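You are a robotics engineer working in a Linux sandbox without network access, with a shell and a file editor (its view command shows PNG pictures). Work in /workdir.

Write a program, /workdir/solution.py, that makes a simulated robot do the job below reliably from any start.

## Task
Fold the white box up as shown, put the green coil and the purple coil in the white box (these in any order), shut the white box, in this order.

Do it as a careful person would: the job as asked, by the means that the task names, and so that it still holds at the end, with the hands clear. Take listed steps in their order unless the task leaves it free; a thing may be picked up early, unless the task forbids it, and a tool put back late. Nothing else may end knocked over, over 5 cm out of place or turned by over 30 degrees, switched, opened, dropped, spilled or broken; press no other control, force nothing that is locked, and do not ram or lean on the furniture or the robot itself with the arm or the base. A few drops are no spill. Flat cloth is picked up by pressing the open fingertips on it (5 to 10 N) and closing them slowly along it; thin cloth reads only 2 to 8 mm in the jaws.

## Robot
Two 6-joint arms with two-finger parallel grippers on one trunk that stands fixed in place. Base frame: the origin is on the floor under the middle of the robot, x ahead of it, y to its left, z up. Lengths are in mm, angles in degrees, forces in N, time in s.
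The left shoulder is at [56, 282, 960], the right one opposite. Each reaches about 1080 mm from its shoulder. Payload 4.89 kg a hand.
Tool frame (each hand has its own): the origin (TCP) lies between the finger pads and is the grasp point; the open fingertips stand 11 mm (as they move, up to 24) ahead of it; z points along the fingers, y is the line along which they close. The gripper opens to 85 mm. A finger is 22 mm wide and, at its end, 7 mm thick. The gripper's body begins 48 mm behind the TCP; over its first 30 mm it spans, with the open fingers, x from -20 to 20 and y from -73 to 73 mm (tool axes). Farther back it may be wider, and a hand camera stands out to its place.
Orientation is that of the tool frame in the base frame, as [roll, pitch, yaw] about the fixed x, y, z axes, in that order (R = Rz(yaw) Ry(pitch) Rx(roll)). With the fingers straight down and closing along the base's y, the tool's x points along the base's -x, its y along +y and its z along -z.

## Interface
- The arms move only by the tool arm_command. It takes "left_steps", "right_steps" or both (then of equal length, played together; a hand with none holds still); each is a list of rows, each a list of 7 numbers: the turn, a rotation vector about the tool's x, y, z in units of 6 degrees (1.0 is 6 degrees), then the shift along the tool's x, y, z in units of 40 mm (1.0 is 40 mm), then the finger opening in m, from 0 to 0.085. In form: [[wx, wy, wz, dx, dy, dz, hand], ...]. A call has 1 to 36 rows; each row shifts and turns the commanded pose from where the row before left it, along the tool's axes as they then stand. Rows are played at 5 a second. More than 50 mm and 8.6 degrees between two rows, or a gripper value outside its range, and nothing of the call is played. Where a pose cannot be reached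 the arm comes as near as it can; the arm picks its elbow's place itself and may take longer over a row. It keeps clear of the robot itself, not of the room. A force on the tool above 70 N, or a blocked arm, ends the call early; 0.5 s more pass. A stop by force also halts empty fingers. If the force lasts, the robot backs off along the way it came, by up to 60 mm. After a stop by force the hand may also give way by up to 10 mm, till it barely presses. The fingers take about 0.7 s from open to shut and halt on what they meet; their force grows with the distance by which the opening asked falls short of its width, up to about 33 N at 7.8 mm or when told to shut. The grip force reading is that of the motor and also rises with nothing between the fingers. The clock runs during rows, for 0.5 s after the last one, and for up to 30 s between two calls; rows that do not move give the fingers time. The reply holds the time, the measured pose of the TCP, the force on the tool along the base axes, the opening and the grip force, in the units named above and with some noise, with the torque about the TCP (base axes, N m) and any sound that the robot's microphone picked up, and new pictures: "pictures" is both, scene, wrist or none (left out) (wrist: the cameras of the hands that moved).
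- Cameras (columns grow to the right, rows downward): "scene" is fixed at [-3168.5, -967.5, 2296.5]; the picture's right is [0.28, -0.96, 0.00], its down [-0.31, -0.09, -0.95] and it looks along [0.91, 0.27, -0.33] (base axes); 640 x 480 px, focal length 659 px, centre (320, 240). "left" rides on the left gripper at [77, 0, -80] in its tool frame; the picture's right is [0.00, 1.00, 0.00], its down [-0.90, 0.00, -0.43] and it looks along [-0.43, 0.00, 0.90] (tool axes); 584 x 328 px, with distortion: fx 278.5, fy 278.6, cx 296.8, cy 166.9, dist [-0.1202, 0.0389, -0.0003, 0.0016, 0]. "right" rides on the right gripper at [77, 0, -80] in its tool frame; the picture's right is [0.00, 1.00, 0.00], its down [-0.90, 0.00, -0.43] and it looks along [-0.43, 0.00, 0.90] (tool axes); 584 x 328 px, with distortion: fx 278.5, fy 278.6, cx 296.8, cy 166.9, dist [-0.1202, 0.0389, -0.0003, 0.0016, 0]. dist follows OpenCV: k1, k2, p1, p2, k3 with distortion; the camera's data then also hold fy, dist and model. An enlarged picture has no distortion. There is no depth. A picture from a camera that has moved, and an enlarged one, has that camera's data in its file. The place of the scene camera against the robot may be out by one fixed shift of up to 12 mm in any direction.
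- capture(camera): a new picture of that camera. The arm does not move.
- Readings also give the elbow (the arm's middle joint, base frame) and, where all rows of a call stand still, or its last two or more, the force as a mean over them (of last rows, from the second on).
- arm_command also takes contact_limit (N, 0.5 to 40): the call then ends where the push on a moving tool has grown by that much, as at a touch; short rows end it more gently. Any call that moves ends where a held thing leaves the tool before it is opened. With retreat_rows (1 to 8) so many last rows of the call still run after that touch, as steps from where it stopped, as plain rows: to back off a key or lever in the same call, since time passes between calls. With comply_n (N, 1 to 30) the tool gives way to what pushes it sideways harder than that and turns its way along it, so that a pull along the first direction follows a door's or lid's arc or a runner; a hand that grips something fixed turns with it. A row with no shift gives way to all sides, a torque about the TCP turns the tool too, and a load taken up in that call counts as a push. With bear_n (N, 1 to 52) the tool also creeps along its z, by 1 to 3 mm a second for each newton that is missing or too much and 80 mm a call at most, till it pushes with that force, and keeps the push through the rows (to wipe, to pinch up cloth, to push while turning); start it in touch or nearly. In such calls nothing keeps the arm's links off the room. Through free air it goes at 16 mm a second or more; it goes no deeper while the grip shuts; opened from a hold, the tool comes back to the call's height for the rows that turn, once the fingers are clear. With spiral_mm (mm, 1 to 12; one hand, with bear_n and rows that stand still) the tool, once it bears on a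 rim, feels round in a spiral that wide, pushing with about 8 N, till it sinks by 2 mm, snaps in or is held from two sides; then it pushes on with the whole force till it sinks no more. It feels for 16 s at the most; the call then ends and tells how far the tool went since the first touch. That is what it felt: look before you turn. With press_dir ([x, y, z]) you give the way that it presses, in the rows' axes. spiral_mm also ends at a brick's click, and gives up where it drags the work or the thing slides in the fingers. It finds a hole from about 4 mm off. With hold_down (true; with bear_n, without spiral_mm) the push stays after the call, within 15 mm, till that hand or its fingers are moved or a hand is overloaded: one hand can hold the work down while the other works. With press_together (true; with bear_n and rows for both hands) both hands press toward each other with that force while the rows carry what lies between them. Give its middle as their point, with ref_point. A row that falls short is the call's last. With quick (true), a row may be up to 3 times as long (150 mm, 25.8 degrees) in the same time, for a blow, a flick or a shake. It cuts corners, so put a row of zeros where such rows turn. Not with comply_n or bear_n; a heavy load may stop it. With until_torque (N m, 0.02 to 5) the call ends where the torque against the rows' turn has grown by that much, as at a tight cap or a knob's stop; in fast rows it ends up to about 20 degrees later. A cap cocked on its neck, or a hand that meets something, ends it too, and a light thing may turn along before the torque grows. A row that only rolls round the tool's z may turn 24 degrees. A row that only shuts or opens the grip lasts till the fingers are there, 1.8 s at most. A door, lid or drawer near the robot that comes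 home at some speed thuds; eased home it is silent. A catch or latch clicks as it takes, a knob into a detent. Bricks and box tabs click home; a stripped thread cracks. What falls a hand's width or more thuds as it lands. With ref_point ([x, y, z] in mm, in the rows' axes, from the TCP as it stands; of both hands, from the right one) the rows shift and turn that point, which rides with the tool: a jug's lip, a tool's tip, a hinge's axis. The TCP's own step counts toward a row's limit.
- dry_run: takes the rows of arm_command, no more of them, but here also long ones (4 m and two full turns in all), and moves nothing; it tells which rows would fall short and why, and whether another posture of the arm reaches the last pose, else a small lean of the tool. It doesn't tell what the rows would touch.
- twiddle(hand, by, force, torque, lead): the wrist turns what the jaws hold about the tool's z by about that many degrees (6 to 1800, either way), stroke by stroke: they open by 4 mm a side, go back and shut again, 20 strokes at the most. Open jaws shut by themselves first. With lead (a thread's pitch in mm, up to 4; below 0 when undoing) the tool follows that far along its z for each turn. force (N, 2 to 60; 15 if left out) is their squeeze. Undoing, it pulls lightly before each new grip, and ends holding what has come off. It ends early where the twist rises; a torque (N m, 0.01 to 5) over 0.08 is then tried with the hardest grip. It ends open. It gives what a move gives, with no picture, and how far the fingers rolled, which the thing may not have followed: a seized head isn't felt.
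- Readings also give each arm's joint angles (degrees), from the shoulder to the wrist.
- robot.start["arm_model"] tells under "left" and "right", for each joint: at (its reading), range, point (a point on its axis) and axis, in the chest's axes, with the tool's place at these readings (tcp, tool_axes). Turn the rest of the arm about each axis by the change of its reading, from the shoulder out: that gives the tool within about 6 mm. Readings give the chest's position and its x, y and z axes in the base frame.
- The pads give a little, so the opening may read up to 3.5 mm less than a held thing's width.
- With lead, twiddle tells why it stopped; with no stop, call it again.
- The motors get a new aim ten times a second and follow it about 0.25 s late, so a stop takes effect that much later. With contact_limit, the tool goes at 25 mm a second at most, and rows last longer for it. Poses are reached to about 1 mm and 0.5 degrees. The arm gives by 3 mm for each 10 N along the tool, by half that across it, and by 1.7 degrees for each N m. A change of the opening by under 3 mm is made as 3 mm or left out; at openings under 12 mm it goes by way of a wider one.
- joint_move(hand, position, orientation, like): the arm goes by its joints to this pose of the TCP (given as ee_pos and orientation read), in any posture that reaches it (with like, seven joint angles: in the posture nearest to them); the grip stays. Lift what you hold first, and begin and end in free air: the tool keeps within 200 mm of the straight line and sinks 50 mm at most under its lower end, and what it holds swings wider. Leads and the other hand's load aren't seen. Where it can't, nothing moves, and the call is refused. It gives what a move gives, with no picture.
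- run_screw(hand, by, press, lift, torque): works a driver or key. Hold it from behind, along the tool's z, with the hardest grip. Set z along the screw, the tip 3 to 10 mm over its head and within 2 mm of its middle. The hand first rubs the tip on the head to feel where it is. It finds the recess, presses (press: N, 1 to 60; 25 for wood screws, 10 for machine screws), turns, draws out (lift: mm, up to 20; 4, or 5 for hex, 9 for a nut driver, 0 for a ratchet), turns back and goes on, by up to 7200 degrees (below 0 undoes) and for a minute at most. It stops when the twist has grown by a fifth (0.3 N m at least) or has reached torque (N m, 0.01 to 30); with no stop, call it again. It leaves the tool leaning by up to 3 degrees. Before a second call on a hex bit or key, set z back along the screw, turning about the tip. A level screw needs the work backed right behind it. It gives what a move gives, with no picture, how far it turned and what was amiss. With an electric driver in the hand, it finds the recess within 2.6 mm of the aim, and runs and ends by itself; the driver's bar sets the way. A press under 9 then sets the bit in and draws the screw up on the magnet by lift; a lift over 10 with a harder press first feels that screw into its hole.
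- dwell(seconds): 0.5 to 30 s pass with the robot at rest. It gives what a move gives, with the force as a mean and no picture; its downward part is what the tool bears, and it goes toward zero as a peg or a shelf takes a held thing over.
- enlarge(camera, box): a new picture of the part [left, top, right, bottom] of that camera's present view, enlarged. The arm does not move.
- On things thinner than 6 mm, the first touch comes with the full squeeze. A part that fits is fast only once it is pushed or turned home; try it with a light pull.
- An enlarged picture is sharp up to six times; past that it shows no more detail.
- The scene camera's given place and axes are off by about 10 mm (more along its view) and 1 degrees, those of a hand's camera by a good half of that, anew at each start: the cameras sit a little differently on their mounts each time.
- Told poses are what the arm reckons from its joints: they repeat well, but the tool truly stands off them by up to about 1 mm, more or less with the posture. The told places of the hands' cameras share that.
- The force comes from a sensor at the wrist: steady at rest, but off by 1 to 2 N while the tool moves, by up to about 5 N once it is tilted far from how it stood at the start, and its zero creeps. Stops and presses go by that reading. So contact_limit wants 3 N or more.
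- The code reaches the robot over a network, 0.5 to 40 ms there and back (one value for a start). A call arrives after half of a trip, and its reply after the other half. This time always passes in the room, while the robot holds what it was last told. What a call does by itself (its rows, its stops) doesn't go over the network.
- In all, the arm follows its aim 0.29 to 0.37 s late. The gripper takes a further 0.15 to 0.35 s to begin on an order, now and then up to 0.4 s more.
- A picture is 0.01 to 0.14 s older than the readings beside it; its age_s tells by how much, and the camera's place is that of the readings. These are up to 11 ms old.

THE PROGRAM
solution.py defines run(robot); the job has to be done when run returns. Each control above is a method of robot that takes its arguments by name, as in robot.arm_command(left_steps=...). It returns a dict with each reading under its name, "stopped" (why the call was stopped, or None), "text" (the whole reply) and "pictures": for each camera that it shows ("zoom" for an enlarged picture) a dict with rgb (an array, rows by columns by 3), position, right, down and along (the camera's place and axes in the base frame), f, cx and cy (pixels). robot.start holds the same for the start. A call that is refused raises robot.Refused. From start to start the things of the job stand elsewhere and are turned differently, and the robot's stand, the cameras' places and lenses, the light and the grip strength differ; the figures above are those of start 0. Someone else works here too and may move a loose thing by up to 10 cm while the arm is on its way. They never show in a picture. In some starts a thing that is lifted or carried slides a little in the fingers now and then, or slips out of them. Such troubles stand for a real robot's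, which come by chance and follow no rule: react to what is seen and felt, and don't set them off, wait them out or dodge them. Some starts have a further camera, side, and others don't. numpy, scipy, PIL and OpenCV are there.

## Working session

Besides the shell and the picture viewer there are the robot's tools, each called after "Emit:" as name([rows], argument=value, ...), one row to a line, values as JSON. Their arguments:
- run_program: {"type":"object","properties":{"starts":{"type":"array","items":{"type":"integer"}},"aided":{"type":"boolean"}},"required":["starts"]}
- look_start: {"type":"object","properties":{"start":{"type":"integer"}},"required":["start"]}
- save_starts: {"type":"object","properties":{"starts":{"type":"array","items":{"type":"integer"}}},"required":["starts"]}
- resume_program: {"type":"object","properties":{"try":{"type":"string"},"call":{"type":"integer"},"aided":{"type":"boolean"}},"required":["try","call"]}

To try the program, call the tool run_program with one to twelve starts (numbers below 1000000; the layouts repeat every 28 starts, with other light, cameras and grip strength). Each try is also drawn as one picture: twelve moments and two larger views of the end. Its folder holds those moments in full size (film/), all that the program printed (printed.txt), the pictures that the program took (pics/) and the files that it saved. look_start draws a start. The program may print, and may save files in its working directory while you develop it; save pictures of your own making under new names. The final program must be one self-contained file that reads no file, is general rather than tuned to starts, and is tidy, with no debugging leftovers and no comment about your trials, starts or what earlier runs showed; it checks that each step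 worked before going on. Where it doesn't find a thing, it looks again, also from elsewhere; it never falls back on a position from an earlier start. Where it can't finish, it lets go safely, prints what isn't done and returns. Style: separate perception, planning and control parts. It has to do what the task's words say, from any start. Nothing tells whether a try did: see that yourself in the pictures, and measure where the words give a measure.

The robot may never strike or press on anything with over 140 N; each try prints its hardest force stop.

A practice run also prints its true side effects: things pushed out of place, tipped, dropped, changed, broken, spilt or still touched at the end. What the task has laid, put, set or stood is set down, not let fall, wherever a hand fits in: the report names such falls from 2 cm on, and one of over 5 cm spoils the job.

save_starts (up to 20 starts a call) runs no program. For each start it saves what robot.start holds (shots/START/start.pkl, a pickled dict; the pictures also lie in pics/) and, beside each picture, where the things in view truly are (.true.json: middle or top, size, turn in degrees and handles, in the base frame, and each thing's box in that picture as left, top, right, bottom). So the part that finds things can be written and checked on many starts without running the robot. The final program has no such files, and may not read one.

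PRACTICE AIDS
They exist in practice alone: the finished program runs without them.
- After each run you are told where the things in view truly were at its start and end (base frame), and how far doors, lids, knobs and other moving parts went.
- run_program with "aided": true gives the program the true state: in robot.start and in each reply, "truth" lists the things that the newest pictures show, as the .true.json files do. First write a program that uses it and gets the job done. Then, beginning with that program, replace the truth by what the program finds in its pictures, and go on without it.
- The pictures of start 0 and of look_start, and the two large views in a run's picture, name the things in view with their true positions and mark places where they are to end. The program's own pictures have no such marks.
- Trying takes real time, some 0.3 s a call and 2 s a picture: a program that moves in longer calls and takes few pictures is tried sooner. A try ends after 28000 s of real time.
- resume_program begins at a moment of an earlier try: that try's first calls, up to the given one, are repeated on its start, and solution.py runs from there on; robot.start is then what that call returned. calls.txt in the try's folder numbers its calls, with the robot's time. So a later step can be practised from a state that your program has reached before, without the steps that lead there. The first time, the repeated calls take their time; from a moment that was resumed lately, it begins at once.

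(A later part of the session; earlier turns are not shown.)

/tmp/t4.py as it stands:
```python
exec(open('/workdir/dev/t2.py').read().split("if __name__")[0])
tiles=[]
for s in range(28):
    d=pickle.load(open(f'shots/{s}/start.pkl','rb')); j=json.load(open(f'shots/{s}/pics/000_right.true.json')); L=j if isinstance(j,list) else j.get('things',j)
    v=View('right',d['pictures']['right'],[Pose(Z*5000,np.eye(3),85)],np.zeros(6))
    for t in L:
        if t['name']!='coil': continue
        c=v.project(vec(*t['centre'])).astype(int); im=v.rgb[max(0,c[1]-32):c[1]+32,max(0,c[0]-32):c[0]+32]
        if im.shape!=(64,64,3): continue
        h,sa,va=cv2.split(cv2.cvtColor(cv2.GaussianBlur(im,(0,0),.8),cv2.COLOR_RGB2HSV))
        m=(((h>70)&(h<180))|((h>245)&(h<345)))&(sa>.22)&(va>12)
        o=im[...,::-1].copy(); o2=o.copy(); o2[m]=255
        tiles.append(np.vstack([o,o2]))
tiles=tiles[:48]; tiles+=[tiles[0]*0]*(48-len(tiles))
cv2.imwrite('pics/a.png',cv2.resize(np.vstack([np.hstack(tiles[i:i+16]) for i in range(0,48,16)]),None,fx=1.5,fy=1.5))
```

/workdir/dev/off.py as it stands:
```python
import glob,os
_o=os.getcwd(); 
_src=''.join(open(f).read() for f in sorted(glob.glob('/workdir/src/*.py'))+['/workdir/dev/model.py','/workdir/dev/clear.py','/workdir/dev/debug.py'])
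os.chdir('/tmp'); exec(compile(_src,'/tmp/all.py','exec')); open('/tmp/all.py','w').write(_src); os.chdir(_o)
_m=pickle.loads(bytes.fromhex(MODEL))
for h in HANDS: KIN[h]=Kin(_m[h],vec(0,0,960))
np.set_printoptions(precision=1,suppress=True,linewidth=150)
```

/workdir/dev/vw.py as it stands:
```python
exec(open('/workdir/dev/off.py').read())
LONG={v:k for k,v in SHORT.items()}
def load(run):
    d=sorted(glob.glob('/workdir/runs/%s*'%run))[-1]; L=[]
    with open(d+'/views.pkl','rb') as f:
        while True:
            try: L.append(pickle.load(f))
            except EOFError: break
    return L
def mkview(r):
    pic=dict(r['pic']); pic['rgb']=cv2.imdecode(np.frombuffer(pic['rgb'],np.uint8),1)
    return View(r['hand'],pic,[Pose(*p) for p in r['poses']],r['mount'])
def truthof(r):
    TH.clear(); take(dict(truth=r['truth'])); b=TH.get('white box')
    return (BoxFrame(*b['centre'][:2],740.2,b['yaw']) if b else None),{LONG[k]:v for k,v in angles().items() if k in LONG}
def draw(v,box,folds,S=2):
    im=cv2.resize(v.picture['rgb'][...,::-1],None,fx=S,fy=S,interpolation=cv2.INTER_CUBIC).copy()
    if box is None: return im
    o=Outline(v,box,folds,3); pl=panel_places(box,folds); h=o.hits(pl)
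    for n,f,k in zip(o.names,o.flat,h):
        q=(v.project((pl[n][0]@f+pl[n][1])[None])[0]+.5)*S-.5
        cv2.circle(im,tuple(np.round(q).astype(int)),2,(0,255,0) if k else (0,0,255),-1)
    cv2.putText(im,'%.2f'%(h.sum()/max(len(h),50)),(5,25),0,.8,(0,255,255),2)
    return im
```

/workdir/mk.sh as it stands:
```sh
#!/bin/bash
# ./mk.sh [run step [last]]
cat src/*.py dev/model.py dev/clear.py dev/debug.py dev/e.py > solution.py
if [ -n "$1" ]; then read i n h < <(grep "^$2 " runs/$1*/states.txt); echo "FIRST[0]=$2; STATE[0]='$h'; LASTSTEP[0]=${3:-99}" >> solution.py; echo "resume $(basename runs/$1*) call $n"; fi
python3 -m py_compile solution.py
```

```bash
cd /workdir && for s in 1 12 25 11; do echo "--- $s"; grep -A14 "== STEP 9" runs/055_start$s/log.txt | grep -vE "^look|fold:78[01]" | cut -c1-150; done; echo; for s in 1 9 12 25 11 0; do echo "--- side $s"; grep -A14 "== STEP 2" runs/055_start$s/log.txt | grep -E "lift_edge:7(4|5)" | cut -c1-120; done
```

```text
--- 1
== STEP 9 fold the far wing call 455
lift_edge:738 #456 t=1123 L p[801.4,302.9,858.1] e[-0.1,-0.4,-0.4] F[-0.4,-0.5,-0.1] o0.0 | oF[-7.7,-3.6,35.2]  
lift_edge:738 #457 t=1127 L p[800.8,303.4,768.8] e[-0.7,0.1,-0.2] F[0.5,-0.2,0.2] o0.0 | oF[-8.0,-3.8,35.2]  
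lift_edge:740 #458 t=1129 L p[801.8,302.9,763.0] e[0.0,0.0,0.0] F[-0.6,-0.4,0.6] o0.0 | oF[-7.3,-3.9,35.1] row 6 (left hand): F changed by as much as 
lift_edge:744 #459 t=1131 L p[794.5,303.9,762.9] e[0.0,0.0,0.0] F[0.8,-0.9,-0.2] o0.0 | oF[-8.1,-4.1,35.1] row 6 (left hand): F changed by as much as 
lift_edge:751 #460 t=1133 L p[793.5,304.2,763.0] e[3.8,-0.4,2.7] F[12.8,-2.5,2.9] o0.0 | oF[-8.4,-3.9,35.4]  
lift_edge:754 #461 t=1136 L p[776.2,307.2,788.5] e[-0.0,0.7,-0.2] F[0.6,-0.8,-0.5] o0.0 | oF[-8.3,-3.3,35.0]  
fold:778 #462 t=1140 L p[720.2,315.3,776.0] e[-0.2,0.4,-0.3] F[0.8,-0.7,-0.3] o0.0 | oF[-8.2,-3.2,34.8]  
  SEE [639.6,102.7,738.5] y-7.3 err [-0.4,-0.3,-2.5] -0.3 sup0.95 rlw44/5
fold:770 #469 t=1158 L p[801.3,305.5,859.4] e[0.5,-0.3,0.9] F[0.3,-1.0,-0.2] o0.0 | oF[-8.1,-3.2,35.1]  
fold:770 #470 t=1162 L p[800.8,305.9,782.2] e[-0.0,0.1,1.2] F[0.3,-0.2,-0.3] o0.0 | oF[-7.5,-2.9,35.0]  
--- 12
== STEP 9 fold the far wing call 340
lift_edge:738 #341 t=805 L p[895.7,320.9,860.1] e[-1.2,0.3,-0.2] F[0.3,0.3,0.7] o0.0 | oF[-8.8,-4.2,35.6]  
lift_edge:738 #342 t=809 L p[895.7,321.3,770.5] e[-1.2,0.7,-0.4] F[0.1,0.7,0.7] o0.0 | oF[-8.8,-4.0,35.3]  
lift_edge:740 #343 t=811 L p[895.6,321.3,764.6] e[0.0,0.0,0.0] F[0.0,0.1,1.0] o0.0 | oF[-8.7,-4.2,35.9] row 7 (left hand): F changed by as much as was
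lift_edge:744 #344 t=813 L p[888.6,321.6,765.3] e[0.0,0.0,0.0] F[0.3,0.3,0.6] o0.0 | oF[-8.7,-3.9,35.6] row 6 (left hand): F changed by as much as was
lift_edge:751 #345 t=814 L p[887.8,321.3,764.6] e[4.5,-0.5,2.2] F[14.0,-1.5,4.2] o0.0 | oF[-8.8,-3.9,35.5]  
lift_edge:754 #346 t=818 L p[869.7,322.2,789.1] e[-0.2,-0.2,-1.2] F[0.4,0.5,0.0] o0.0 | oF[-10.3,-2.7,35.2]  
fold:778 #347 t=821 L p[813.4,324.7,777.3] e[-0.6,0.5,-0.9] F[0.2,0.1,0.7] o0.0 | oF[-10.1,-2.5,35.7]  
  SEE [754.5,105.2,740.3] y-1.5 err [1.5,1.2,-0.7] 0.5 sup0.96 rlw47/0
fold:770 #354 t=840 L p[894.2,323.5,860.1] e[-0.3,-0.1,-0.2] F[0.0,0.2,0.5] o0.0 | oF[-9.3,-2.0,35.6]  
fold:770 #355 t=844 L p[893.5,323.2,784.2] e[-1.0,-0.4,-0.3] F[0.1,0.1,0.4] o0.0 | oF[-9.4,-2.1,35.3]  
--- 25
== STEP 9 fold the far wing call 359
lift_edge:738 #360 t=823 L p[840.8,316.9,860.9] e[-0.3,-0.2,0.9] F[0.0,0.3,-0.3] o0.0 | oF[-7.9,-3.5,35.9]  
lift_edge:738 #361 t=827 L p[840.9,317.2,771.1] e[-0.2,0.1,0.6] F[0.1,0.1,0.5] o0.0 | oF[-7.3,-3.3,35.2]  
lift_edge:740 #362 t=829 L p[841.5,316.9,763.9] e[0.0,0.0,0.0] F[0.0,0.3,1.2] o0.0 | oF[-7.4,-3.3,35.1] row 7 (left hand): F changed by as much as was
lift_edge:744 #363 t=831 L p[833.2,317.6,764.0] e[0.0,0.0,0.0] F[0.5,-0.1,-0.3] o0.0 | oF[-7.5,-3.5,35.5] row 7 (left hand): F changed by as much as w
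lift_edge:751 #364 t=833 L p[832.5,317.7,763.9] e[4.5,-0.0,2.8] F[12.8,-0.6,2.8] o0.0 | oF[-7.5,-3.2,35.6]  
lift_edge:754 #365 t=836 L p[819.6,319.4,794.3] e[5.0,1.3,5.3] F[14.4,2.8,7.8] o0.0 | oF[-7.6,-2.0,35.6]  
fold:778 #366 t=840 L p[758.9,318.7,779.6] e[0.2,-0.7,1.8] F[0.9,-1.3,4.3] o0.0 | oF[-7.2,-1.9,35.1]  
  SEE [702.2,99.7,740.0] y-1.0 err [0.2,0.7,-1.0] -0.0 sup0.96 rlw94/94
== STEP 10 fold the near wing call 372
lift_edge:738 #373 t=858 L p[572.1,323.7,858.7] e[-0.0,-0.3,-1.3] F[0.2,0.6,0.1] o0.0 | oF[-7.2,-2.0,35.5]  
--- 11
== STEP 9 fold the far wing call 320
lift_edge:738 #321 t=733 L p[820.6,309.5,859.8] e[0.2,-0.6,-0.0] F[-0.7,-0.9,0.4] o0.0 | oF[-9.1,-5.8,35.8]  
lift_edge:738 #322 t=737 L p[820.3,309.9,770.5] e[-0.1,-0.2,0.1] F[-0.3,-0.5,1.0] o0.0 | oF[-8.8,-5.7,35.9]  
lift_edge:740 #323 t=739 L p[820.7,309.9,764.0] e[0.0,0.0,0.0] F[-0.8,-0.7,1.5] o0.0 | oF[-8.6,-5.7,36.0] row 7 (left hand): F changed by as much as w
lift_edge:744 #324 t=741 L p[812.6,310.3,764.6] e[0.0,0.0,0.0] F[0.6,-0.2,0.4] o0.0 | oF[-8.7,-6.0,35.7] row 7 (left hand): F changed by as much as wa
lift_edge:751 #325 t=742 L p[811.5,310.5,764.0] e[3.7,-0.2,2.1] F[12.4,-2.7,3.5] o0.0 | oF[-9.0,-5.7,36.0]  
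lift_edge:754 #326 t=746 L p[798.7,312.8,794.8] e[4.6,1.1,4.4] F[12.2,1.2,6.3] o0.0 | oF[-9.1,-4.5,35.8]  
fold:778 #327 t=749 L p[738.1,316.6,779.3] e[0.2,0.0,1.6] F[0.7,0.4,3.9] o0.0 | oF[-8.8,-4.3,35.5]  
  SEE [670.8,99.9,739.8] y-4.0 err [0.8,0.9,-1.2] 0.0 sup0.94 rlw95/94
== STEP 10 fold the near wing call 333
lift_edge:738 #334 t=768 L p[552.4,330.6,860.3] e[-0.1,-0.1,0.5] F[-0.4,-0.5,0.2] o0.0 | oF[-8.2,-3.6,35.4]  

--- side 1
lift_edge:740 #286 t=705 L p[787.1,130.5,763.0] e[0.0,0.0,0.0] F[0.3,-1.0,1.3] o0.0 | oF[-5.1,-2.3,35.3] row 7 (left han
lift_edge:744 #287 t=706 L p[779.6,131.3,762.6] e[0.0,0.0,0.0] F[0.4,-0.3,1.4] o0.0 | oF[-4.9,-2.0,35.0] row 6 (left han
lift_edge:751 #288 t=708 L p[778.6,131.8,763.3] e[4.4,0.3,3.6] F[13.9,-2.0,3.2] o0.0 | oF[-5.6,-2.0,35.5]  
lift_edge:754 #289 t=711 L p[757.7,132.1,793.6] e[-0.4,0.0,0.0] F[0.4,-0.4,0.1] o0.0 | oF[-6.5,-1.8,35.3]  
--- side 9
lift_edge:740 #165 t=343 L p[885.6,135.8,763.8] e[0.0,0.0,0.0] F[-0.9,0.0,0.8] o0.0 | oF[-7.0,-2.0,35.0] row 8 (left han
lift_edge:744 #166 t=344 L p[878.3,135.6,764.0] e[0.0,0.0,0.0] F[0.3,0.0,-0.4] o0.0 | oF[-7.1,-2.1,35.2] row 6 (left han
lift_edge:751 #167 t=346 L p[877.6,136.1,763.8] e[4.2,0.3,2.5] F[11.7,-0.1,2.9] o0.0 | oF[-7.1,-2.1,35.2]  
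lift_edge:754 #168 t=349 L p[862.2,137.9,800.1] e[5.0,1.5,4.8] F[13.1,1.6,6.7] o0.0 | oF[-8.4,-2.2,35.3]  
--- side 12
lift_edge:740 #160 t=364 L p[885.9,129.9,764.5] e[0.0,0.0,0.0] F[-0.1,0.3,0.9] o0.0 | oF[-8.1,-1.9,35.8] row 8 (left han
lift_edge:744 #161 t=366 L p[877.2,130.5,764.7] e[0.0,0.0,0.0] F[0.2,-0.2,0.1] o0.0 | oF[-8.5,-2.1,35.9] row 7 (left han
lift_edge:751 #162 t=368 L p[876.5,131.0,764.5] e[4.6,0.3,2.7] F[12.9,-2.4,3.6] o0.0 | oF[-8.5,-1.8,36.1]  
lift_edge:754 #163 t=371 L p[860.7,133.5,800.6] e[4.8,2.2,5.0] F[14.4,3.0,7.2] o0.0 | oF[-9.8,-1.9,36.0]  
--- side 25
lift_edge:740 #185 t=420 L p[835.8,139.0,763.9] e[0.0,0.0,0.0] F[-0.4,-0.1,1.0] o0.0 | oF[-7.1,-1.9,33.4] row 7 (left ha
lift_edge:744 #186 t=422 L p[827.7,138.7,763.9] e[0.0,0.0,0.0] F[1.4,0.6,0.7] o0.0 | oF[-6.6,-1.2,33.7] row 7 (left hand
lift_edge:751 #187 t=424 L p[827.2,138.8,764.0] e[4.2,0.3,2.7] F[13.2,1.1,3.9] o0.0 | oF[-7.0,-1.6,33.8]  
lift_edge:754 #188 t=427 L p[811.6,139.3,800.3] e[4.7,1.4,4.9] F[13.5,2.0,6.9] o0.0 | oF[-8.1,-1.6,33.8]  
--- side 11
lift_edge:740 #126 t=271 L p[792.4,144.2,764.2] e[0.0,0.0,0.0] F[0.0,-0.6,2.4] o0.0 | oF[-8.3,-4.2,34.4] row 7 (left han
lift_edge:744 #127 t=273 L p[784.8,143.3,764.0] e[0.0,0.0,0.0] F[0.5,0.0,1.7] o0.0 | oF[-8.4,-4.4,34.3] row 6 (left hand
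lift_edge:751 #128 t=275 L p[784.1,143.4,764.4] e[4.5,0.3,3.2] F[12.7,-0.9,4.8] o0.0 | oF[-8.5,-4.2,34.5]  
lift_edge:754 #129 t=278 L p[768.6,144.3,800.2] e[5.0,1.8,5.2] F[14.1,1.7,7.8] o0.0 | oF[-9.5,-4.0,34.7]  
--- side 0
lift_edge:740 #126 t=270 L p[790.4,140.8,763.9] e[0.0,0.0,0.0] F[-0.5,-0.4,1.1] o0.0 | oF[-8.0,-2.6,34.5] row 8 (left ha
lift_edge:744 #127 t=272 L p[782.7,140.4,764.2] e[0.0,0.0,0.0] F[-0.6,-0.5,0.8] o0.0 | oF[-7.9,-2.7,34.4] row 6 (left ha
lift_edge:751 #128 t=274 L p[781.9,140.5,764.1] e[4.6,0.3,2.9] F[13.5,0.1,2.8] o0.0 | oF[-8.2,-2.6,34.7]  
lift_edge:754 #129 t=277 L p[766.6,141.5,800.2] e[5.3,1.9,5.3] F[14.1,4.9,8.1] o0.0 | oF[-9.3,-2.4,35.0]  
```

```bash
cd /workdir && for s in 0 11 25 12 1 9; do echo "--- $s"; grep -E "LOOK|SEE.*(be|fe|ls|rs)[0-9]|PRINT" runs/055_start$s/log.txt | grep -v bear_on | cut -c1-150 | sed 's/\[[0-9.,-]*\] //g'; done
```

```text
--- 0
  SEE y3.0 err -0.0 sup1.00 rs105/86
  SEE y2.1 err 1.1 sup0.80 ls110/88
  PRINT Trying again: the left hand was stopped: stopped in row 19 (left hand): the force on the tool passed its limit at 104 N (the readings are from
  SEE y-3.1 err -0.1 sup0.94 ls105/81 rs70/70 lbe84/50 rbe80/80
  SEE y-1.0 err -0.0 sup0.94 ls72/71 rs79/78 lfe119/76 rfe123/86
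  LOOK raise_front 667,98,741 y-1 t0 ls72 rs78 lfe83 rfe86 lbe50 rbe80 fw48 iw19
  LOOK hold_back_ears 677,97,741 y0 t0 ls72 rs92 lfe83 rfe88 lbe50 rbe80 fw47
  LOOK roll_front 677,97,741 y-1 t0 ls87 rs92 lfe90 rfe90 lbe50 rbe81 fw90 wt45 iw124
  LOOK lock_front 680,96,742 y0 t0 ls89 rs91 lfe90 rfe90 lbe50 rbe79 fw89 wt89 iw91
  LOOK raise_lid 677,97,747 y-4 t4 ls89 rs91 lfe90 rfe90 lbe50 rbe79 fw90 wt84 iw96 L48 rlw93 lf57
  PRINT Trying again: the coil came down on something.
  PRINT Trying again: the right hand was stopped: stopped in row 2 (right hand): the arm was blocked; the commanded pose is now the measured one.
  LOOK bring_lid_over 646,102,742 y-3 t0 ls89 rs91 lbe50 rbe79 fw90 wt83 iw98 L49 llw83 rlw93 lf68
  PRINT Trying again: the right hand was stopped: stopped in row 11 (right hand): the arm was blocked; the commanded pose is now the measured one.
  PRINT Trying again: the left hand was stopped: stopped in row 3 (right hand): the arm was blocked; the commanded pose is now the measured one.
  PRINT Trying again: the left hand was stopped: stopped in row 11 (right hand): the arm was blocked; the commanded pose is now the measured one.
  LOOK bring_lid_over 644,102,742 y-2 t0 ls89 rs91 lbe50 rbe79 fw90 wt81 iw99 L49 llw83 rlw93 lf70
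  PRINT Stopped: the right hand was stopped: stopped in row 11 (right hand): the arm was blocked; the commanded pose is now the measured one. Not done
--- 11
  SEE y2.9 err -0.1 sup0.90 rs88/87
  SEE y1.5 err 0.5 sup0.78 ls110/87
  PRINT Trying again: the left hand was stopped: stopped in row 19 (left hand): the force on the tool passed its limit at 89 N (the readings are from 
  SEE y-3.8 err 0.2 sup0.70 ls100/80 rs105/82 lbe0/50 rbe0/84
  SEE y-4.0 err 0.0 sup0.94 ls83/82 rs100/70 lbe81/82 rbe84/76
  SEE y-4.5 err 0.5 sup0.98 ls82/82 rs82/81 lfe84/85 rfe84/82
  LOOK raise_front 667,97,741 y-5 t0 ls81 rs80 lfe85 rfe82 lbe82 rbe76 fw47 wt8 iw17
  LOOK hold_back_ears 668,97,741 y-5 t0 ls92 rs92 lfe88 rfe88 lbe82 rbe76 fw45 wt8
  LOOK roll_front 668,97,741 y-5 t0 ls92 rs92 lfe90 rfe90 lbe82 rbe77 fw90 wt66 iw109
  LOOK lock_front 668,98,742 y-5 t0 ls90 rs90 lfe90 rfe90 lbe82 rbe77 fw89 wt90 iw90
  LOOK raise_lid 672,98,745 y-5 t3 ls89 rs89 lfe90 rfe90 lbe82 fw90 wt86 iw95 L36 llw94 rlw94 lf56
  LOOK bring_lid_over 670,98,742 y-5 t0 ls89 rs89 lbe82 rbe85 fw90 wt84 iw96 bw16 L33 llw94 rlw94 lf70
  PRINT Trying again: the right hand was stopped: stopped in row 10 (right hand): the arm was blocked; the commanded pose is now the measured one.
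  PRINT Trying again: the left hand was stopped: stopped in row 2 (right hand): the arm was blocked; the commanded pose is now the measured one.
  LOOK bring_lid_over 645,99,742 y-4 t0 ls89 rs89 lbe82 rbe85 fw90 wt82 iw98 bw16 L33 llw94 rlw94 lf70
  PRINT Trying again: the right hand was stopped: stopped in row 11 (right hand): the arm was blocked; the commanded pose is now the measured one.
  PRINT Stopped: the left hand was stopped: stopped in row 9 (right hand): the arm was blocked; the commanded pose is now the measured one. Not done: 
--- 25
  SEE y2.8 err -0.2 sup0.90 rs87/86
  SEE y1.7 err -0.3 sup0.77 ls105/87
  SEE y-1.1 err -0.1 sup0.85 ls100/70 rs82/81 lbe84/78 rbe120/84
  SEE y-1.9 err 0.1 sup0.91 ls83/82 rs81/80 lfe84/82 rfe84/84
  LOOK raise_front 702,98,741 y-2 t0 ls81 rs80 lfe82 rfe84 lbe78 rbe84 fw47 wt7 iw17
  LOOK hold_back_ears 702,98,741 y-2 t0 ls92 rs92 lfe88 rfe88 lbe78 rbe84 fw45 wt7
  LOOK roll_front 702,98,741 y-2 t0 ls92 rs92 lfe90 rfe90 lbe78 rbe85 fw90 wt69 iw108
  LOOK lock_front 700,98,742 y-2 t0 ls90 rs89 lfe90 rfe90 lbe78 rbe84 fw89 wt91 iw88
  LOOK raise_lid 705,97,744 y-2 t3 ls89 rs89 lfe90 rfe90 lbe84 fw90 wt83 iw98 L33 llw93 rlw94 lf56
  PRINT Trying again: the left hand was stopped: stopped in row 7 (left hand): the force on the tool changed by as much as was asked; the commanded po
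  LOOK bring_lid_over 703,93,742 y-2 t0 ls89 lfe90 lbe164 rbe170 fw90 wt80 iw101 bw72 L79 llw108 rlw101 lf70
  PRINT Trying again: the right hand was stopped: stopped in row 12 (right hand): the arm was blocked; the commanded pose is now the measured one.
  PRINT Trying again: the left hand was stopped: stopped in row 2 (right hand): the arm was blocked; the commanded pose is now the measured one.
  PRINT Stopped: the front wall is not in the jaws. Not done: shut the box.
--- 12
  SEE y-1.4 err 0.6 sup1.00 rs105/86
  SEE y-2.3 err 0.7 sup0.88 ls105/87
  SEE y-1.4 err 0.6 sup0.96 ls105/71 rs70/70 lbe84/74 rbe79/79
  SEE y-1.8 err 0.2 sup0.91 ls71/70 rs79/79 lfe-2/77 rfe93/86
  PRINT Trying again: a front ear is not folded in.
  SEE y-2.3 err 0.7 sup0.91 ls73/72 lfe80/88
  LOOK raise_front 747,103,741 y-3 t0 ls73 rs78 lfe88 rfe86 lbe74 rbe79 fw48 wt4 iw17
  LOOK hold_back_ears 752,103,741 y-4 t0 ls85 rs92 lfe88 rfe88 lbe64 rbe79 fw48 wt4
  LOOK roll_front 753,103,741 y-3 t0 ls88 rs92 lfe90 rfe90 lbe62 rbe79 fw90 wt73 iw98
  LOOK lock_front 753,103,742 y-2 t0 ls89 rs91 lfe90 rfe90 lbe62 rbe78 fw89 wt89 iw90
  PRINT Trying again: the far wing does not stay up.
  PRINT Trying again: the left hand was stopped: stopped in row 1 (right hand): the force on the tool passed its limit at 70 N (the readings are from 
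  PRINT Trying again: the far wing does not stay up.
  PRINT Stopped: the far wing does not stay up. Not done: fold the far wing; fold the near wing; raise the lid; put the coils in the box; shut the box
--- 1
  PRINT Trying again: the box does not slide into place.
  SEE y-1.3 err -0.3 sup1.00 rs3/4
  SEE y-0.4 err 0.6 sup0.89 rs87/87
  SEE y-1.8 err 0.2 sup0.76 ls110/87
  SEE y-7.5 err 0.5 sup0.90 ls100/70 rs82/82 lbe84/82 rbe120/83
  SEE y-8.2 err -0.2 sup0.95 ls80/79 rs82/81 lfe84/82 rfe84/84
  LOOK raise_front 654,99,741 y-8 t0 ls79 rs81 lfe82 rfe84 lbe82 rbe83 fw47 wt7 iw17
  LOOK hold_back_ears 643,101,741 y-8 t0 ls92 rs92 lfe88 rfe88 lbe82 rbe83 fw46 wt7
  LOOK roll_front 633,103,741 y-8 t0 ls88 rs92 lfe90 rfe90 lbe78 rbe84 fw90 wt51 iw121
  LOOK lock_front 638,102,742 y-8 t0 ls89 rs91 lfe90 rfe90 lbe75 rbe83 fw89 wt89 iw90
  PRINT Trying again: the far wing does not stay up.
  PRINT Trying again: the far wing does not stay up.
  PRINT Trying again: the far wing does not stay up.
  PRINT Stopped: the far wing does not stay up. Not done: fold the far wing; fold the near wing; raise the lid; put the coils in the box; shut the box
--- 9
  PRINT Trying again: the coil slipped out of the jaws.
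  SEE y-1.5 err -0.5 sup0.89 rs87/86
  SEE y-2.7 err 0.3 sup0.83 ls100/87
  SEE y-4.3 err -0.3 sup0.93 ls100/70 rs83/82 lbe84/79 rbe120/84
  SEE y-4.9 err 0.1 sup0.92 ls82/81 rs81/81 lfe84/83 rfe84/83
  LOOK raise_front 748,106,741 y-5 t0 ls81 rs81 lfe83 rfe83 lbe79 rbe84 fw47 wt6 iw17
  LOOK hold_back_ears 748,106,741 y-5 t0 ls92 rs92 lfe88 rfe88 lbe78 rbe84 fw45 wt6
  LOOK roll_front 749,106,742 y-5 t0 ls92 rs92 lfe90 rfe90 lbe79 rbe84 fw90 wt69 iw106
  LOOK lock_front 749,106,742 y-5 t0 ls91 rs91 lfe90 rfe90 lbe79 rbe84 fw90 wt90 iw89
  PRINT Trying again: the far wing does not stay up.
  PRINT Trying again: the far wing does not stay up.
  PRINT Trying again: the far wing does not stay up.
  PRINT Stopped: the far wing does not stay up. Not done: fold the far wing; fold the near wing; raise the lid; put the coils in the box; shut the box
```

```bash
cd /workdir && sed -n 128,184p runs/055_start0/log.txt | cut -c1-160; sed -n 152,166p runs/055_start11/log.txt | cut -c1-160
```

```text
== STEP 3 fold the near side call 136
hold_down:706 #137 t=298 R p[635.1,67.8,843.9] e[0.3,0.0,-16.3] F[0.1,-0.8,1.5] o0.0 | oF[0.2,0.2,0.0]  
hold_down:706 #138 t=299 R p[635.1,67.7,860.4] e[0.0,-0.1,0.2] F[-0.7,-0.4,1.7] o0.0 | oF[0.3,0.1,0.0]  
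hold_down:706 #139 t=300 R p[658.1,69.6,859.5] e[-0.4,-0.0,-0.7] F[-1.1,0.5,1.1] o0.0 | oF[0.1,0.1,0.1]  
hold_down:706 #140 t=304 R p[658.1,69.7,774.4] e[-0.4,0.1,-0.6] F[-0.7,0.6,1.6] o0.0 | oF[0.2,0.3,0.1]  
hold_down:707 #141 t=306 R p[658.3,69.5,769.2] e[-0.2,-0.1,-5.8] F[-7.7,-2.2,26.0] o0.0 | oF[0.2,0.2,0.2]  
look:563 #142 t=308 L p[690.1,152.2,980.2] e[-0.6,0.3,-0.1] F[-0.3,0.3,0.1] o84.8 | oF[-9.8,-2.4,34.5]  
  SEE [645.2,102.7,740.2] y3.0 err [0.2,0.7,0.2] -0.0 sup0.96 
lift_edge:738 #144 t=311 L p[497.0,129.3,860.0] e[-0.1,-0.7,-0.2] F[0.2,0.4,0.0] o0.0 | oF[-9.5,-1.6,34.1]  
lift_edge:738 #145 t=315 L p[497.2,129.1,771.2] e[0.1,-0.9,0.5] F[0.2,-0.3,0.7] o0.0 | oF[-8.4,-1.9,34.3]  
lift_edge:742 #146 t=316 L p[497.6,129.3,762.4] e[0.5,-0.7,0.7] F[0.1,-0.2,-0.0] o0.0 | oF[-8.7,-1.9,34.1]  
lift_edge:744 #147 t=318 L p[506.1,129.8,762.1] e[0.0,0.0,0.0] F[-0.9,0.3,0.2] o0.0 | oF[-7.4,-1.8,33.7] row 7 (left hand): F changed by as much as was ask 
lift_edge:751 #148 t=320 L p[508.1,130.5,762.5] e[-3.0,0.4,-1.4] F[-8.7,0.4,0.0] o0.0 | oF[-4.5,-2.1,33.1]  
lift_edge:751 #149 t=321 L p[509.1,130.8,762.8] e[-4.1,0.6,-1.8] F[-10.2,1.9,-0.2] o0.0 | oF[-3.2,-2.9,33.5]  
lift_edge:751 #150 t=322 L p[510.8,131.2,763.2] e[-3.8,1.0,-1.9] F[-11.0,3.2,-0.1] o0.0 | oF[-1.1,-3.2,33.4]  
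lift_edge:751 #151 t=324 L p[511.3,131.4,763.2] e[-4.5,1.1,-2.3] F[-12.5,2.5,-0.2] o0.0 | oF[0.0,-3.1,33.2]  
lift_edge:754 #152 t=326 L p[528.4,131.8,801.0] e[-3.5,0.7,1.7] F[-12.1,2.7,7.2] o0.0 | oF[2.3,-2.9,34.4]  
fold:778 #153 t=330 L p[596.1,134.1,790.3] e[-2.6,-1.2,5.4] F[-11.7,0.6,13.4] o0.0 | oF[2.5,-2.6,34.8]  
fold:780 #155 t=341 L p[543.2,132.0,804.0] e[-0.2,-0.4,-0.1] F[-0.2,0.1,0.7] o0.0 | oF[2.2,-2.3,34.5]  
fold:781 #156 t=342 L p[542.9,132.2,860.1] e[-0.3,0.2,-0.1] F[-0.1,0.3,0.1] o0.0 | oF[2.2,-2.8,34.7]  
look:562 #157 t=343 L p[542.8,132.4,968.4] e[-0.1,0.2,0.2] F[0.1,0.3,-0.4] o0.0 | oF[2.1,-2.9,34.8]  
look:563 #158 t=346 L p[732.5,151.4,968.2] e[0.4,-1.2,-0.0] F[0.7,0.2,0.2] o84.8 | oF[1.6,-2.4,35.4]  
  SEE [654.0,102.9,740.2] y2.1 err [3.0,0.9,0.2] 1.1 sup0.80 ls110/88
== STEP 4 fold the back ears call 159
hold_down:706 #160 t=348 R p[659.9,71.0,842.2] e[-2.9,1.9,-18.0] F[-0.5,0.2,1.1] o0.0 | oF[0.3,0.0,-0.6]  
hold_down:706 #161 t=349 R p[659.8,71.2,859.7] e[-0.1,0.2,-0.5] F[-1.8,0.3,1.6] o0.0 | oF[0.7,0.0,-0.6]  
hold_down:706 #162 t=350 R p[655.8,69.8,860.8] e[0.6,-0.2,0.6] F[-0.2,0.7,1.9] o0.0 | oF[0.9,-0.1,-0.6]  
hold_down:706 #163 t=354 R p[655.4,69.7,775.6] e[0.2,-0.3,0.6] F[-0.7,0.3,2.2] o0.0 | oF[0.9,0.0,-0.5]  
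hold_down:707 #164 t=356 R p[655.4,69.5,769.3] e[0.2,-0.5,-5.7] F[-7.1,-3.6,25.6] o0.0 | oF[0.7,0.1,-0.4]  
look:562 #165 t=357 L p[732.1,151.7,979.5] e[0.1,0.1,-0.7] F[1.0,-0.1,-0.6] o84.8 | oF[-9.4,-5.1,34.8]  
look:563 #166 t=359 L p[700.4,152.8,981.1] e[-0.2,-0.1,0.8] F[0.6,-0.0,-0.6] o84.8 | oF[-9.2,-3.8,34.5]  
  SEE [653.3,102.5,740.2] y2.0 err [2.3,0.5,0.2] 1.0 sup0.82 
fold_ear:818 #168 t=361 L p[761.7,198.9,859.9] e[-0.1,-0.0,-0.3] F[0.1,0.6,0.9] o0.0 | oF[-9.8,-5.0,35.2]  
fold_ear:818 #169 t=365 L p[761.6,198.8,788.6] e[-0.2,-0.1,-0.5] F[-0.1,0.1,0.8] o0.0 | oF[-9.3,-4.7,34.9]  
fold_ear:819 #170 t=370 L p[692.1,143.6,770.5] e[-0.8,-0.1,-0.3] F[-0.5,1.1,0.3] o0.0 | oF[-11.2,-6.2,35.8]  
fold_ear:820 #171 t=373 L p[693.1,211.2,779.4] e[-1.9,-0.3,8.1] F[-11.2,1.5,20.1] o0.0 | oF[-4.5,-3.1,32.5]  
fold_ear:821 #172 t=374 L p[695.9,209.9,851.4] e[2.8,-1.3,-8.8] F[-0.1,0.7,-1.2] o0.0 | oF[-5.6,-3.7,34.0]  
fold_ear:821 #173 t=375 L p[696.0,210.0,860.3] e[0.1,0.1,0.1] F[-0.2,0.4,-0.3] o0.0 | oF[-6.3,-3.7,34.2]  
fold_ear:818 #174 t=377 L p[540.6,191.2,860.7] e[-0.3,-0.5,0.5] F[0.3,0.0,0.0] o0.0 | oF[-5.5,-3.9,33.8]  
fold_ear:818 #175 t=380 L p[540.0,191.5,791.4] e[-0.9,-0.2,-0.5] F[0.0,0.5,0.3] o0.0 | oF[-5.8,-3.4,34.2]  
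fold_ear:819 #176 t=385 L p[622.4,183.7,771.3] e[0.0,0.0,0.0] F[1.1,1.4,2.6] o0.0 | oF[-4.1,-0.5,6.3] row 19 (left hand): F passed its limit at 104 N (t 
  PRINT Trying again: the left hand was stopped: stopped in row 19 (left hand): the force on the tool passed its limit at 104 N (the readings are from after the
park:673 #177 t=387 L p[621.9,181.6,969.8] e[-0.5,-2.1,-0.4] F[-0.7,0.2,-0.5] o0.0 | oF[-1.5,-0.4,5.0]  
park:674 #178 t=390 L p[539.1,449.6,1001.2] e[-0.9,-0.4,1.0] F[0.4,-0.2,0.9] o85.0 | oF[-1.6,-0.1,4.8]  
park:673 #179 t=392 R p[662.6,64.7,969.1] e[0.1,0.0,-1.1] F[-1.3,0.7,1.1] o0.0 | oF[0.1,-0.3,0.8]  
park:674 #180 t=396 R p[499.8,-339.8,999.5] e[-0.2,0.2,-0.7] F[1.3,1.6,0.1] o84.8 | oF[0.3,0.2,0.4]  
look:563 #181 t=400 L p[701.9,142.8,979.7] e[1.4,0.4,-0.6] F[0.8,-0.0,-0.2] o85.0 | oF[0.8,1.1,0.3]  
  SEE [660.6,96.3,740.2] y-3.1 err [-0.4,0.3,-0.8] -0.1 sup0.94 ls105/81 rs70/70 lbe84/50 rbe80/80
park:674 #183 t=405 L p[538.7,449.4,998.9] e[-1.3,-0.6,-1.3] F[0.8,-0.4,-0.1] o85.0 | oF[0.2,1.6,0.6]  
hold_down:706 #184 t=410 R p[658.6,63.8,860.3] e[-0.2,0.5,0.1] F[-0.9,-0.3,2.3] o0.0 | oF[0.4,0.5,-0.6]  
hold_down:706 #185 t=414 R p[659.0,63.8,775.2] e[0.2,0.5,0.2] F[-1.3,-0.2,1.4] o0.0 | oF[0.3,-0.1,-0.5]  
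hold_down:707 #186 t=416 R p[658.9,63.8,769.3] e[0.1,0.5,-5.7] F[-7.9,-1.7,26.0] o0.0 | oF[0.5,0.1,-0.7]  
look:563 #187 t=421 L p[711.8,146.4,978.7] e[0.1,0.2,-1.6] F[0.4,0.4,0.2] o85.0 | oF[-9.7,-1.4,33.6]  
  SEE [661.1,96.5,740.2] y-3.1 err [0.1,0.5,0.2] -0.1 sup0.90 
look:563 #189 t=422 L p[713.1,146.7,980.2] e[0.8,0.3,-0.1] F[0.4,0.7,0.2] o85.0 | oF[-9.4,-1.5,33.5]  
  SEE [661.2,96.7,740.2] y-3.1 err [0.2,0.7,0.2] -0.1 sup0.88 
== STEP 5 fold the front ears call 190
== STEP 4 fold the back ears call 159
hold_down:706 #160 t=350 R p[662.7,72.2,841.5] e[-2.9,2.0,-18.3] F[-0.8,-1.1,-1.3] o0.0 | oF[-0.1,-2.3,0.6]  
hold_down:706 #161 t=351 R p[662.7,72.1,859.1] e[0.0,-0.1,-0.7] F[-1.1,-1.0,-1.5] o0.0 | oF[0.5,-2.4,0.3]  
hold_down:706 #162 t=352 R p[653.8,70.3,860.3] e[-0.2,0.1,0.5] F[-0.6,-1.5,-1.2] o0.0 | oF[0.3,-2.3,0.4]  
hold_down:706 #163 t=356 R p[654.0,70.5,775.2] e[-0.0,0.3,0.6] F[-0.8,-1.4,-0.4] o0.0 | oF[0.0,-2.1,0.3]  
hold_down:707 #164 t=358 R p[654.0,70.4,768.7] e[-0.0,0.2,-5.9] F[-8.0,-4.5,24.3] o0.0 | oF[0.2,-2.3,0.5]  
look:562 #165 t=359 L p[735.4,152.6,979.3] e[0.0,-0.3,-0.5] F[0.4,-1.7,0.4] o84.8 | oF[-10.4,-5.3,34.5]  
look:563 #166 t=361 L p[700.4,153.6,980.4] e[0.1,0.5,0.4] F[0.7,-1.5,0.4] o84.8 | oF[-10.2,-5.3,34.4]  
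  SEE [653.3,103.3,739.8] y1.5 err [1.3,1.3,-0.2] 0.5 sup0.73 
fold_ear:818 #168 t=363 L p[770.8,197.3,860.0] e[0.6,0.6,0.2] F[0.1,0.3,0.5] o0.0 | oF[-10.5,-5.3,34.7]  
fold_ear:818 #169 t=367 L p[771.3,197.2,777.8] e[1.1,0.5,0.8] F[-0.7,-0.3,0.5] o0.0 | oF[-9.7,-4.6,34.1]  
fold_ear:819 #170 t=373 L p[700.8,143.6,779.8] e[0.7,0.5,0.1] F[-0.8,1.1,-0.1] o0.0 | oF[-9.2,-4.3,34.1]  
fold_ear:820 #171 t=375 L p[701.4,215.6,779.9] e[1.3,1.3,-0.1] F[0.0,-0.6,0.5] o0.0 | oF[-9.0,-4.1,33.7]  
fold_ear:821 #172 t=377 L p[700.7,215.4,860.0] e[-0.7,-0.2,0.2] F[-0.4,-0.6,-0.2] o0.0 | oF[-8.5,-4.4,33.9]  
fold_ear:818 #173 t=379 L p[542.1,193.5,860.1] e[0.4,0.0,0.3] F[0.0,0.0,1.0] o0.0 | oF[-8.1,-4.2,33.6]  
```

```bash
cd /workdir && cat dev/t4.py
```

```text
exec(open('/workdir/dev/vw.py').read())
ims=[]; run=sys.argv[1]; want=[int(x) for x in sys.argv[2:]]
L=load(run); f={n:90 for n in PANELS if n.endswith(('side','ear','front wall','inner wall','top'))} if os.environ.get('TRAY') else {}; box=None
for i,r in enumerate(L):
    b,g=truthof(r); f.update(g); box=b or box
    if not want: _print(i,r['n'],r['hand'],end='; ')
    if i not in want: continue
    v=mkview(r); s=_fit([v],box,f,[]); _print(run,i,r['n'],'%.2f'%s.support,s.box.origin-box.origin,'%.1f'%(s.box.yaw-box.yaw),' '.join('%s%.0f/%.0f'%(SHORT[n],s.folds[n],f[n]) for n in f if f[n]>5))
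    ims.append(draw(v,s.box,s.folds))
if want:
    ims+=[ims[0]*0]*(len(ims)%2)
    cv2.imwrite('pics/a.png',cv2.resize(np.vstack([np.hstack(ims[i:i+2]) for i in range(0,len(ims),2)]),None,fx=.7,fy=.7,interpolation=cv2.INTER_AREA))
```

```bash
cd /workdir && cat dev/vw.py && ./mk.sh && python3 dev/t4.py 055_start0; echo
```

```text
exec(open('/workdir/dev/off.py').read())
LONG={v:k for k,v in SHORT.items()}
def load(run):
    d=sorted(glob.glob('/workdir/runs/%s*'%run))[-1]; L=[]
    with open(d+'/views.pkl','rb') as f:
        while True:
            try: L.append(pickle.load(f))
            except EOFError: break
    return L
def mkview(r):
    pic=dict(r['pic']); pic['rgb']=cv2.imdecode(np.frombuffer(pic['rgb'],np.uint8),1)
    return View(r['hand'],pic,[Pose(*p) for p in r['poses']],r['mount'])
def truthof(r):
    TH.clear(); take(dict(truth=r['truth'])); b=TH.get('white box')
    return (BoxFrame(*b['centre'][:2],740.2,b['yaw']) if b else None),{LONG[k]:v for k,v in angles().items() if k in LONG}
def draw(v,box,folds,S=2):
    im=cv2.resize(v.picture['rgb'][...,::-1],None,fx=S,fy=S,interpolation=cv2.INTER_CUBIC).copy()
    if box is None: return im
    o=Outline(v,box,folds,3); pl=panel_places(box,folds); h=o.hits(pl)
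    for n,f,k in zip(o.names,o.flat,h):
        q=(v.project((pl[n][0]@f+pl[n][1])[None])[0]+.5)*S-.5
        cv2.circle(im,tuple(np.round(q).astype(int)),2,(0,255,0) if k else (0,0,255),-1)
    cv2.putText(im,'%.2f'%(h.sum()/max(len(h),50)),(5,25),0,.8,(0,255,255),2)
    return im
0 5 left; 1 6 right; 2 9 left; 3 11 left; 4 13 left; 5 15 left; 6 19 right; 7 21 right; 8 23 right; 9 25 right; 10 29 right; 11 32 right; 12 42 left; 13 51 left; 14 60 left; 15 77 left; 16 93 left; 17 95 left; 18 97 left; 19 99 left; 20 101 left; 21 105 right; 22 107 right; 23 109 right; 24 111 right; 25 115 right; 26 117 right; 27 123 left; 28 136 left; 29 143 left; 30 159 left; 31 167 left; 32 182 left; 33 188 left; 34 190 left; 35 199 right; 36 213 right; 37 227 right; 38 273 left; 39 279 left; 40 293 left; 41 306 left; 42 321 left; 43 327 left; 44 349 left; 45 351 left; 46 355 right; 47 358 right; 48 368 left; 49 373 right; 50 376 right; 51 390 left; 52 392 left; 53 401 left; 54 403 left; 55 408 right; 56 411 right; 57 414 right; 58 424 left; 59 428 right; 60 431 right; 61 434 right; 62 437 right; 63 447 left; 64 472 left; 
```

```bash
cd /workdir && python3 dev/t4.py 055_start0 28 30 31 32 36 37
```

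```text
055_start0 28 136 1.00 [-0.3 -0.2  0. ] -0.0 rs86/86
055_start0 30 159 0.98 [0.1 0.7 0. ] 0.5 ls88/88 rs86/86
055_start0 31 167 0.97 [-0.1  0.1  0. ] 0.4 ls88/88 rs86/86
055_start0 32 182 0.99 [-0.4  0.3  0. ] -0.1 ls81/81 lbe50/50 rs70/70 rbe80/80
055_start0 36 213 0.98 [0.3 0.3 0. ] -0.1 ls71/71 lbe50/50 lfe76/76 rs78/78 rbe80/80 rfe86/86
055_start0 37 227 0.95 [-0.4 -0.3  0. ] 0.1 ls72/72 lbe50/50 lfe83/83 fw48/48 iw19/19 rs78/78 rbe80/80 rfe86/86
```

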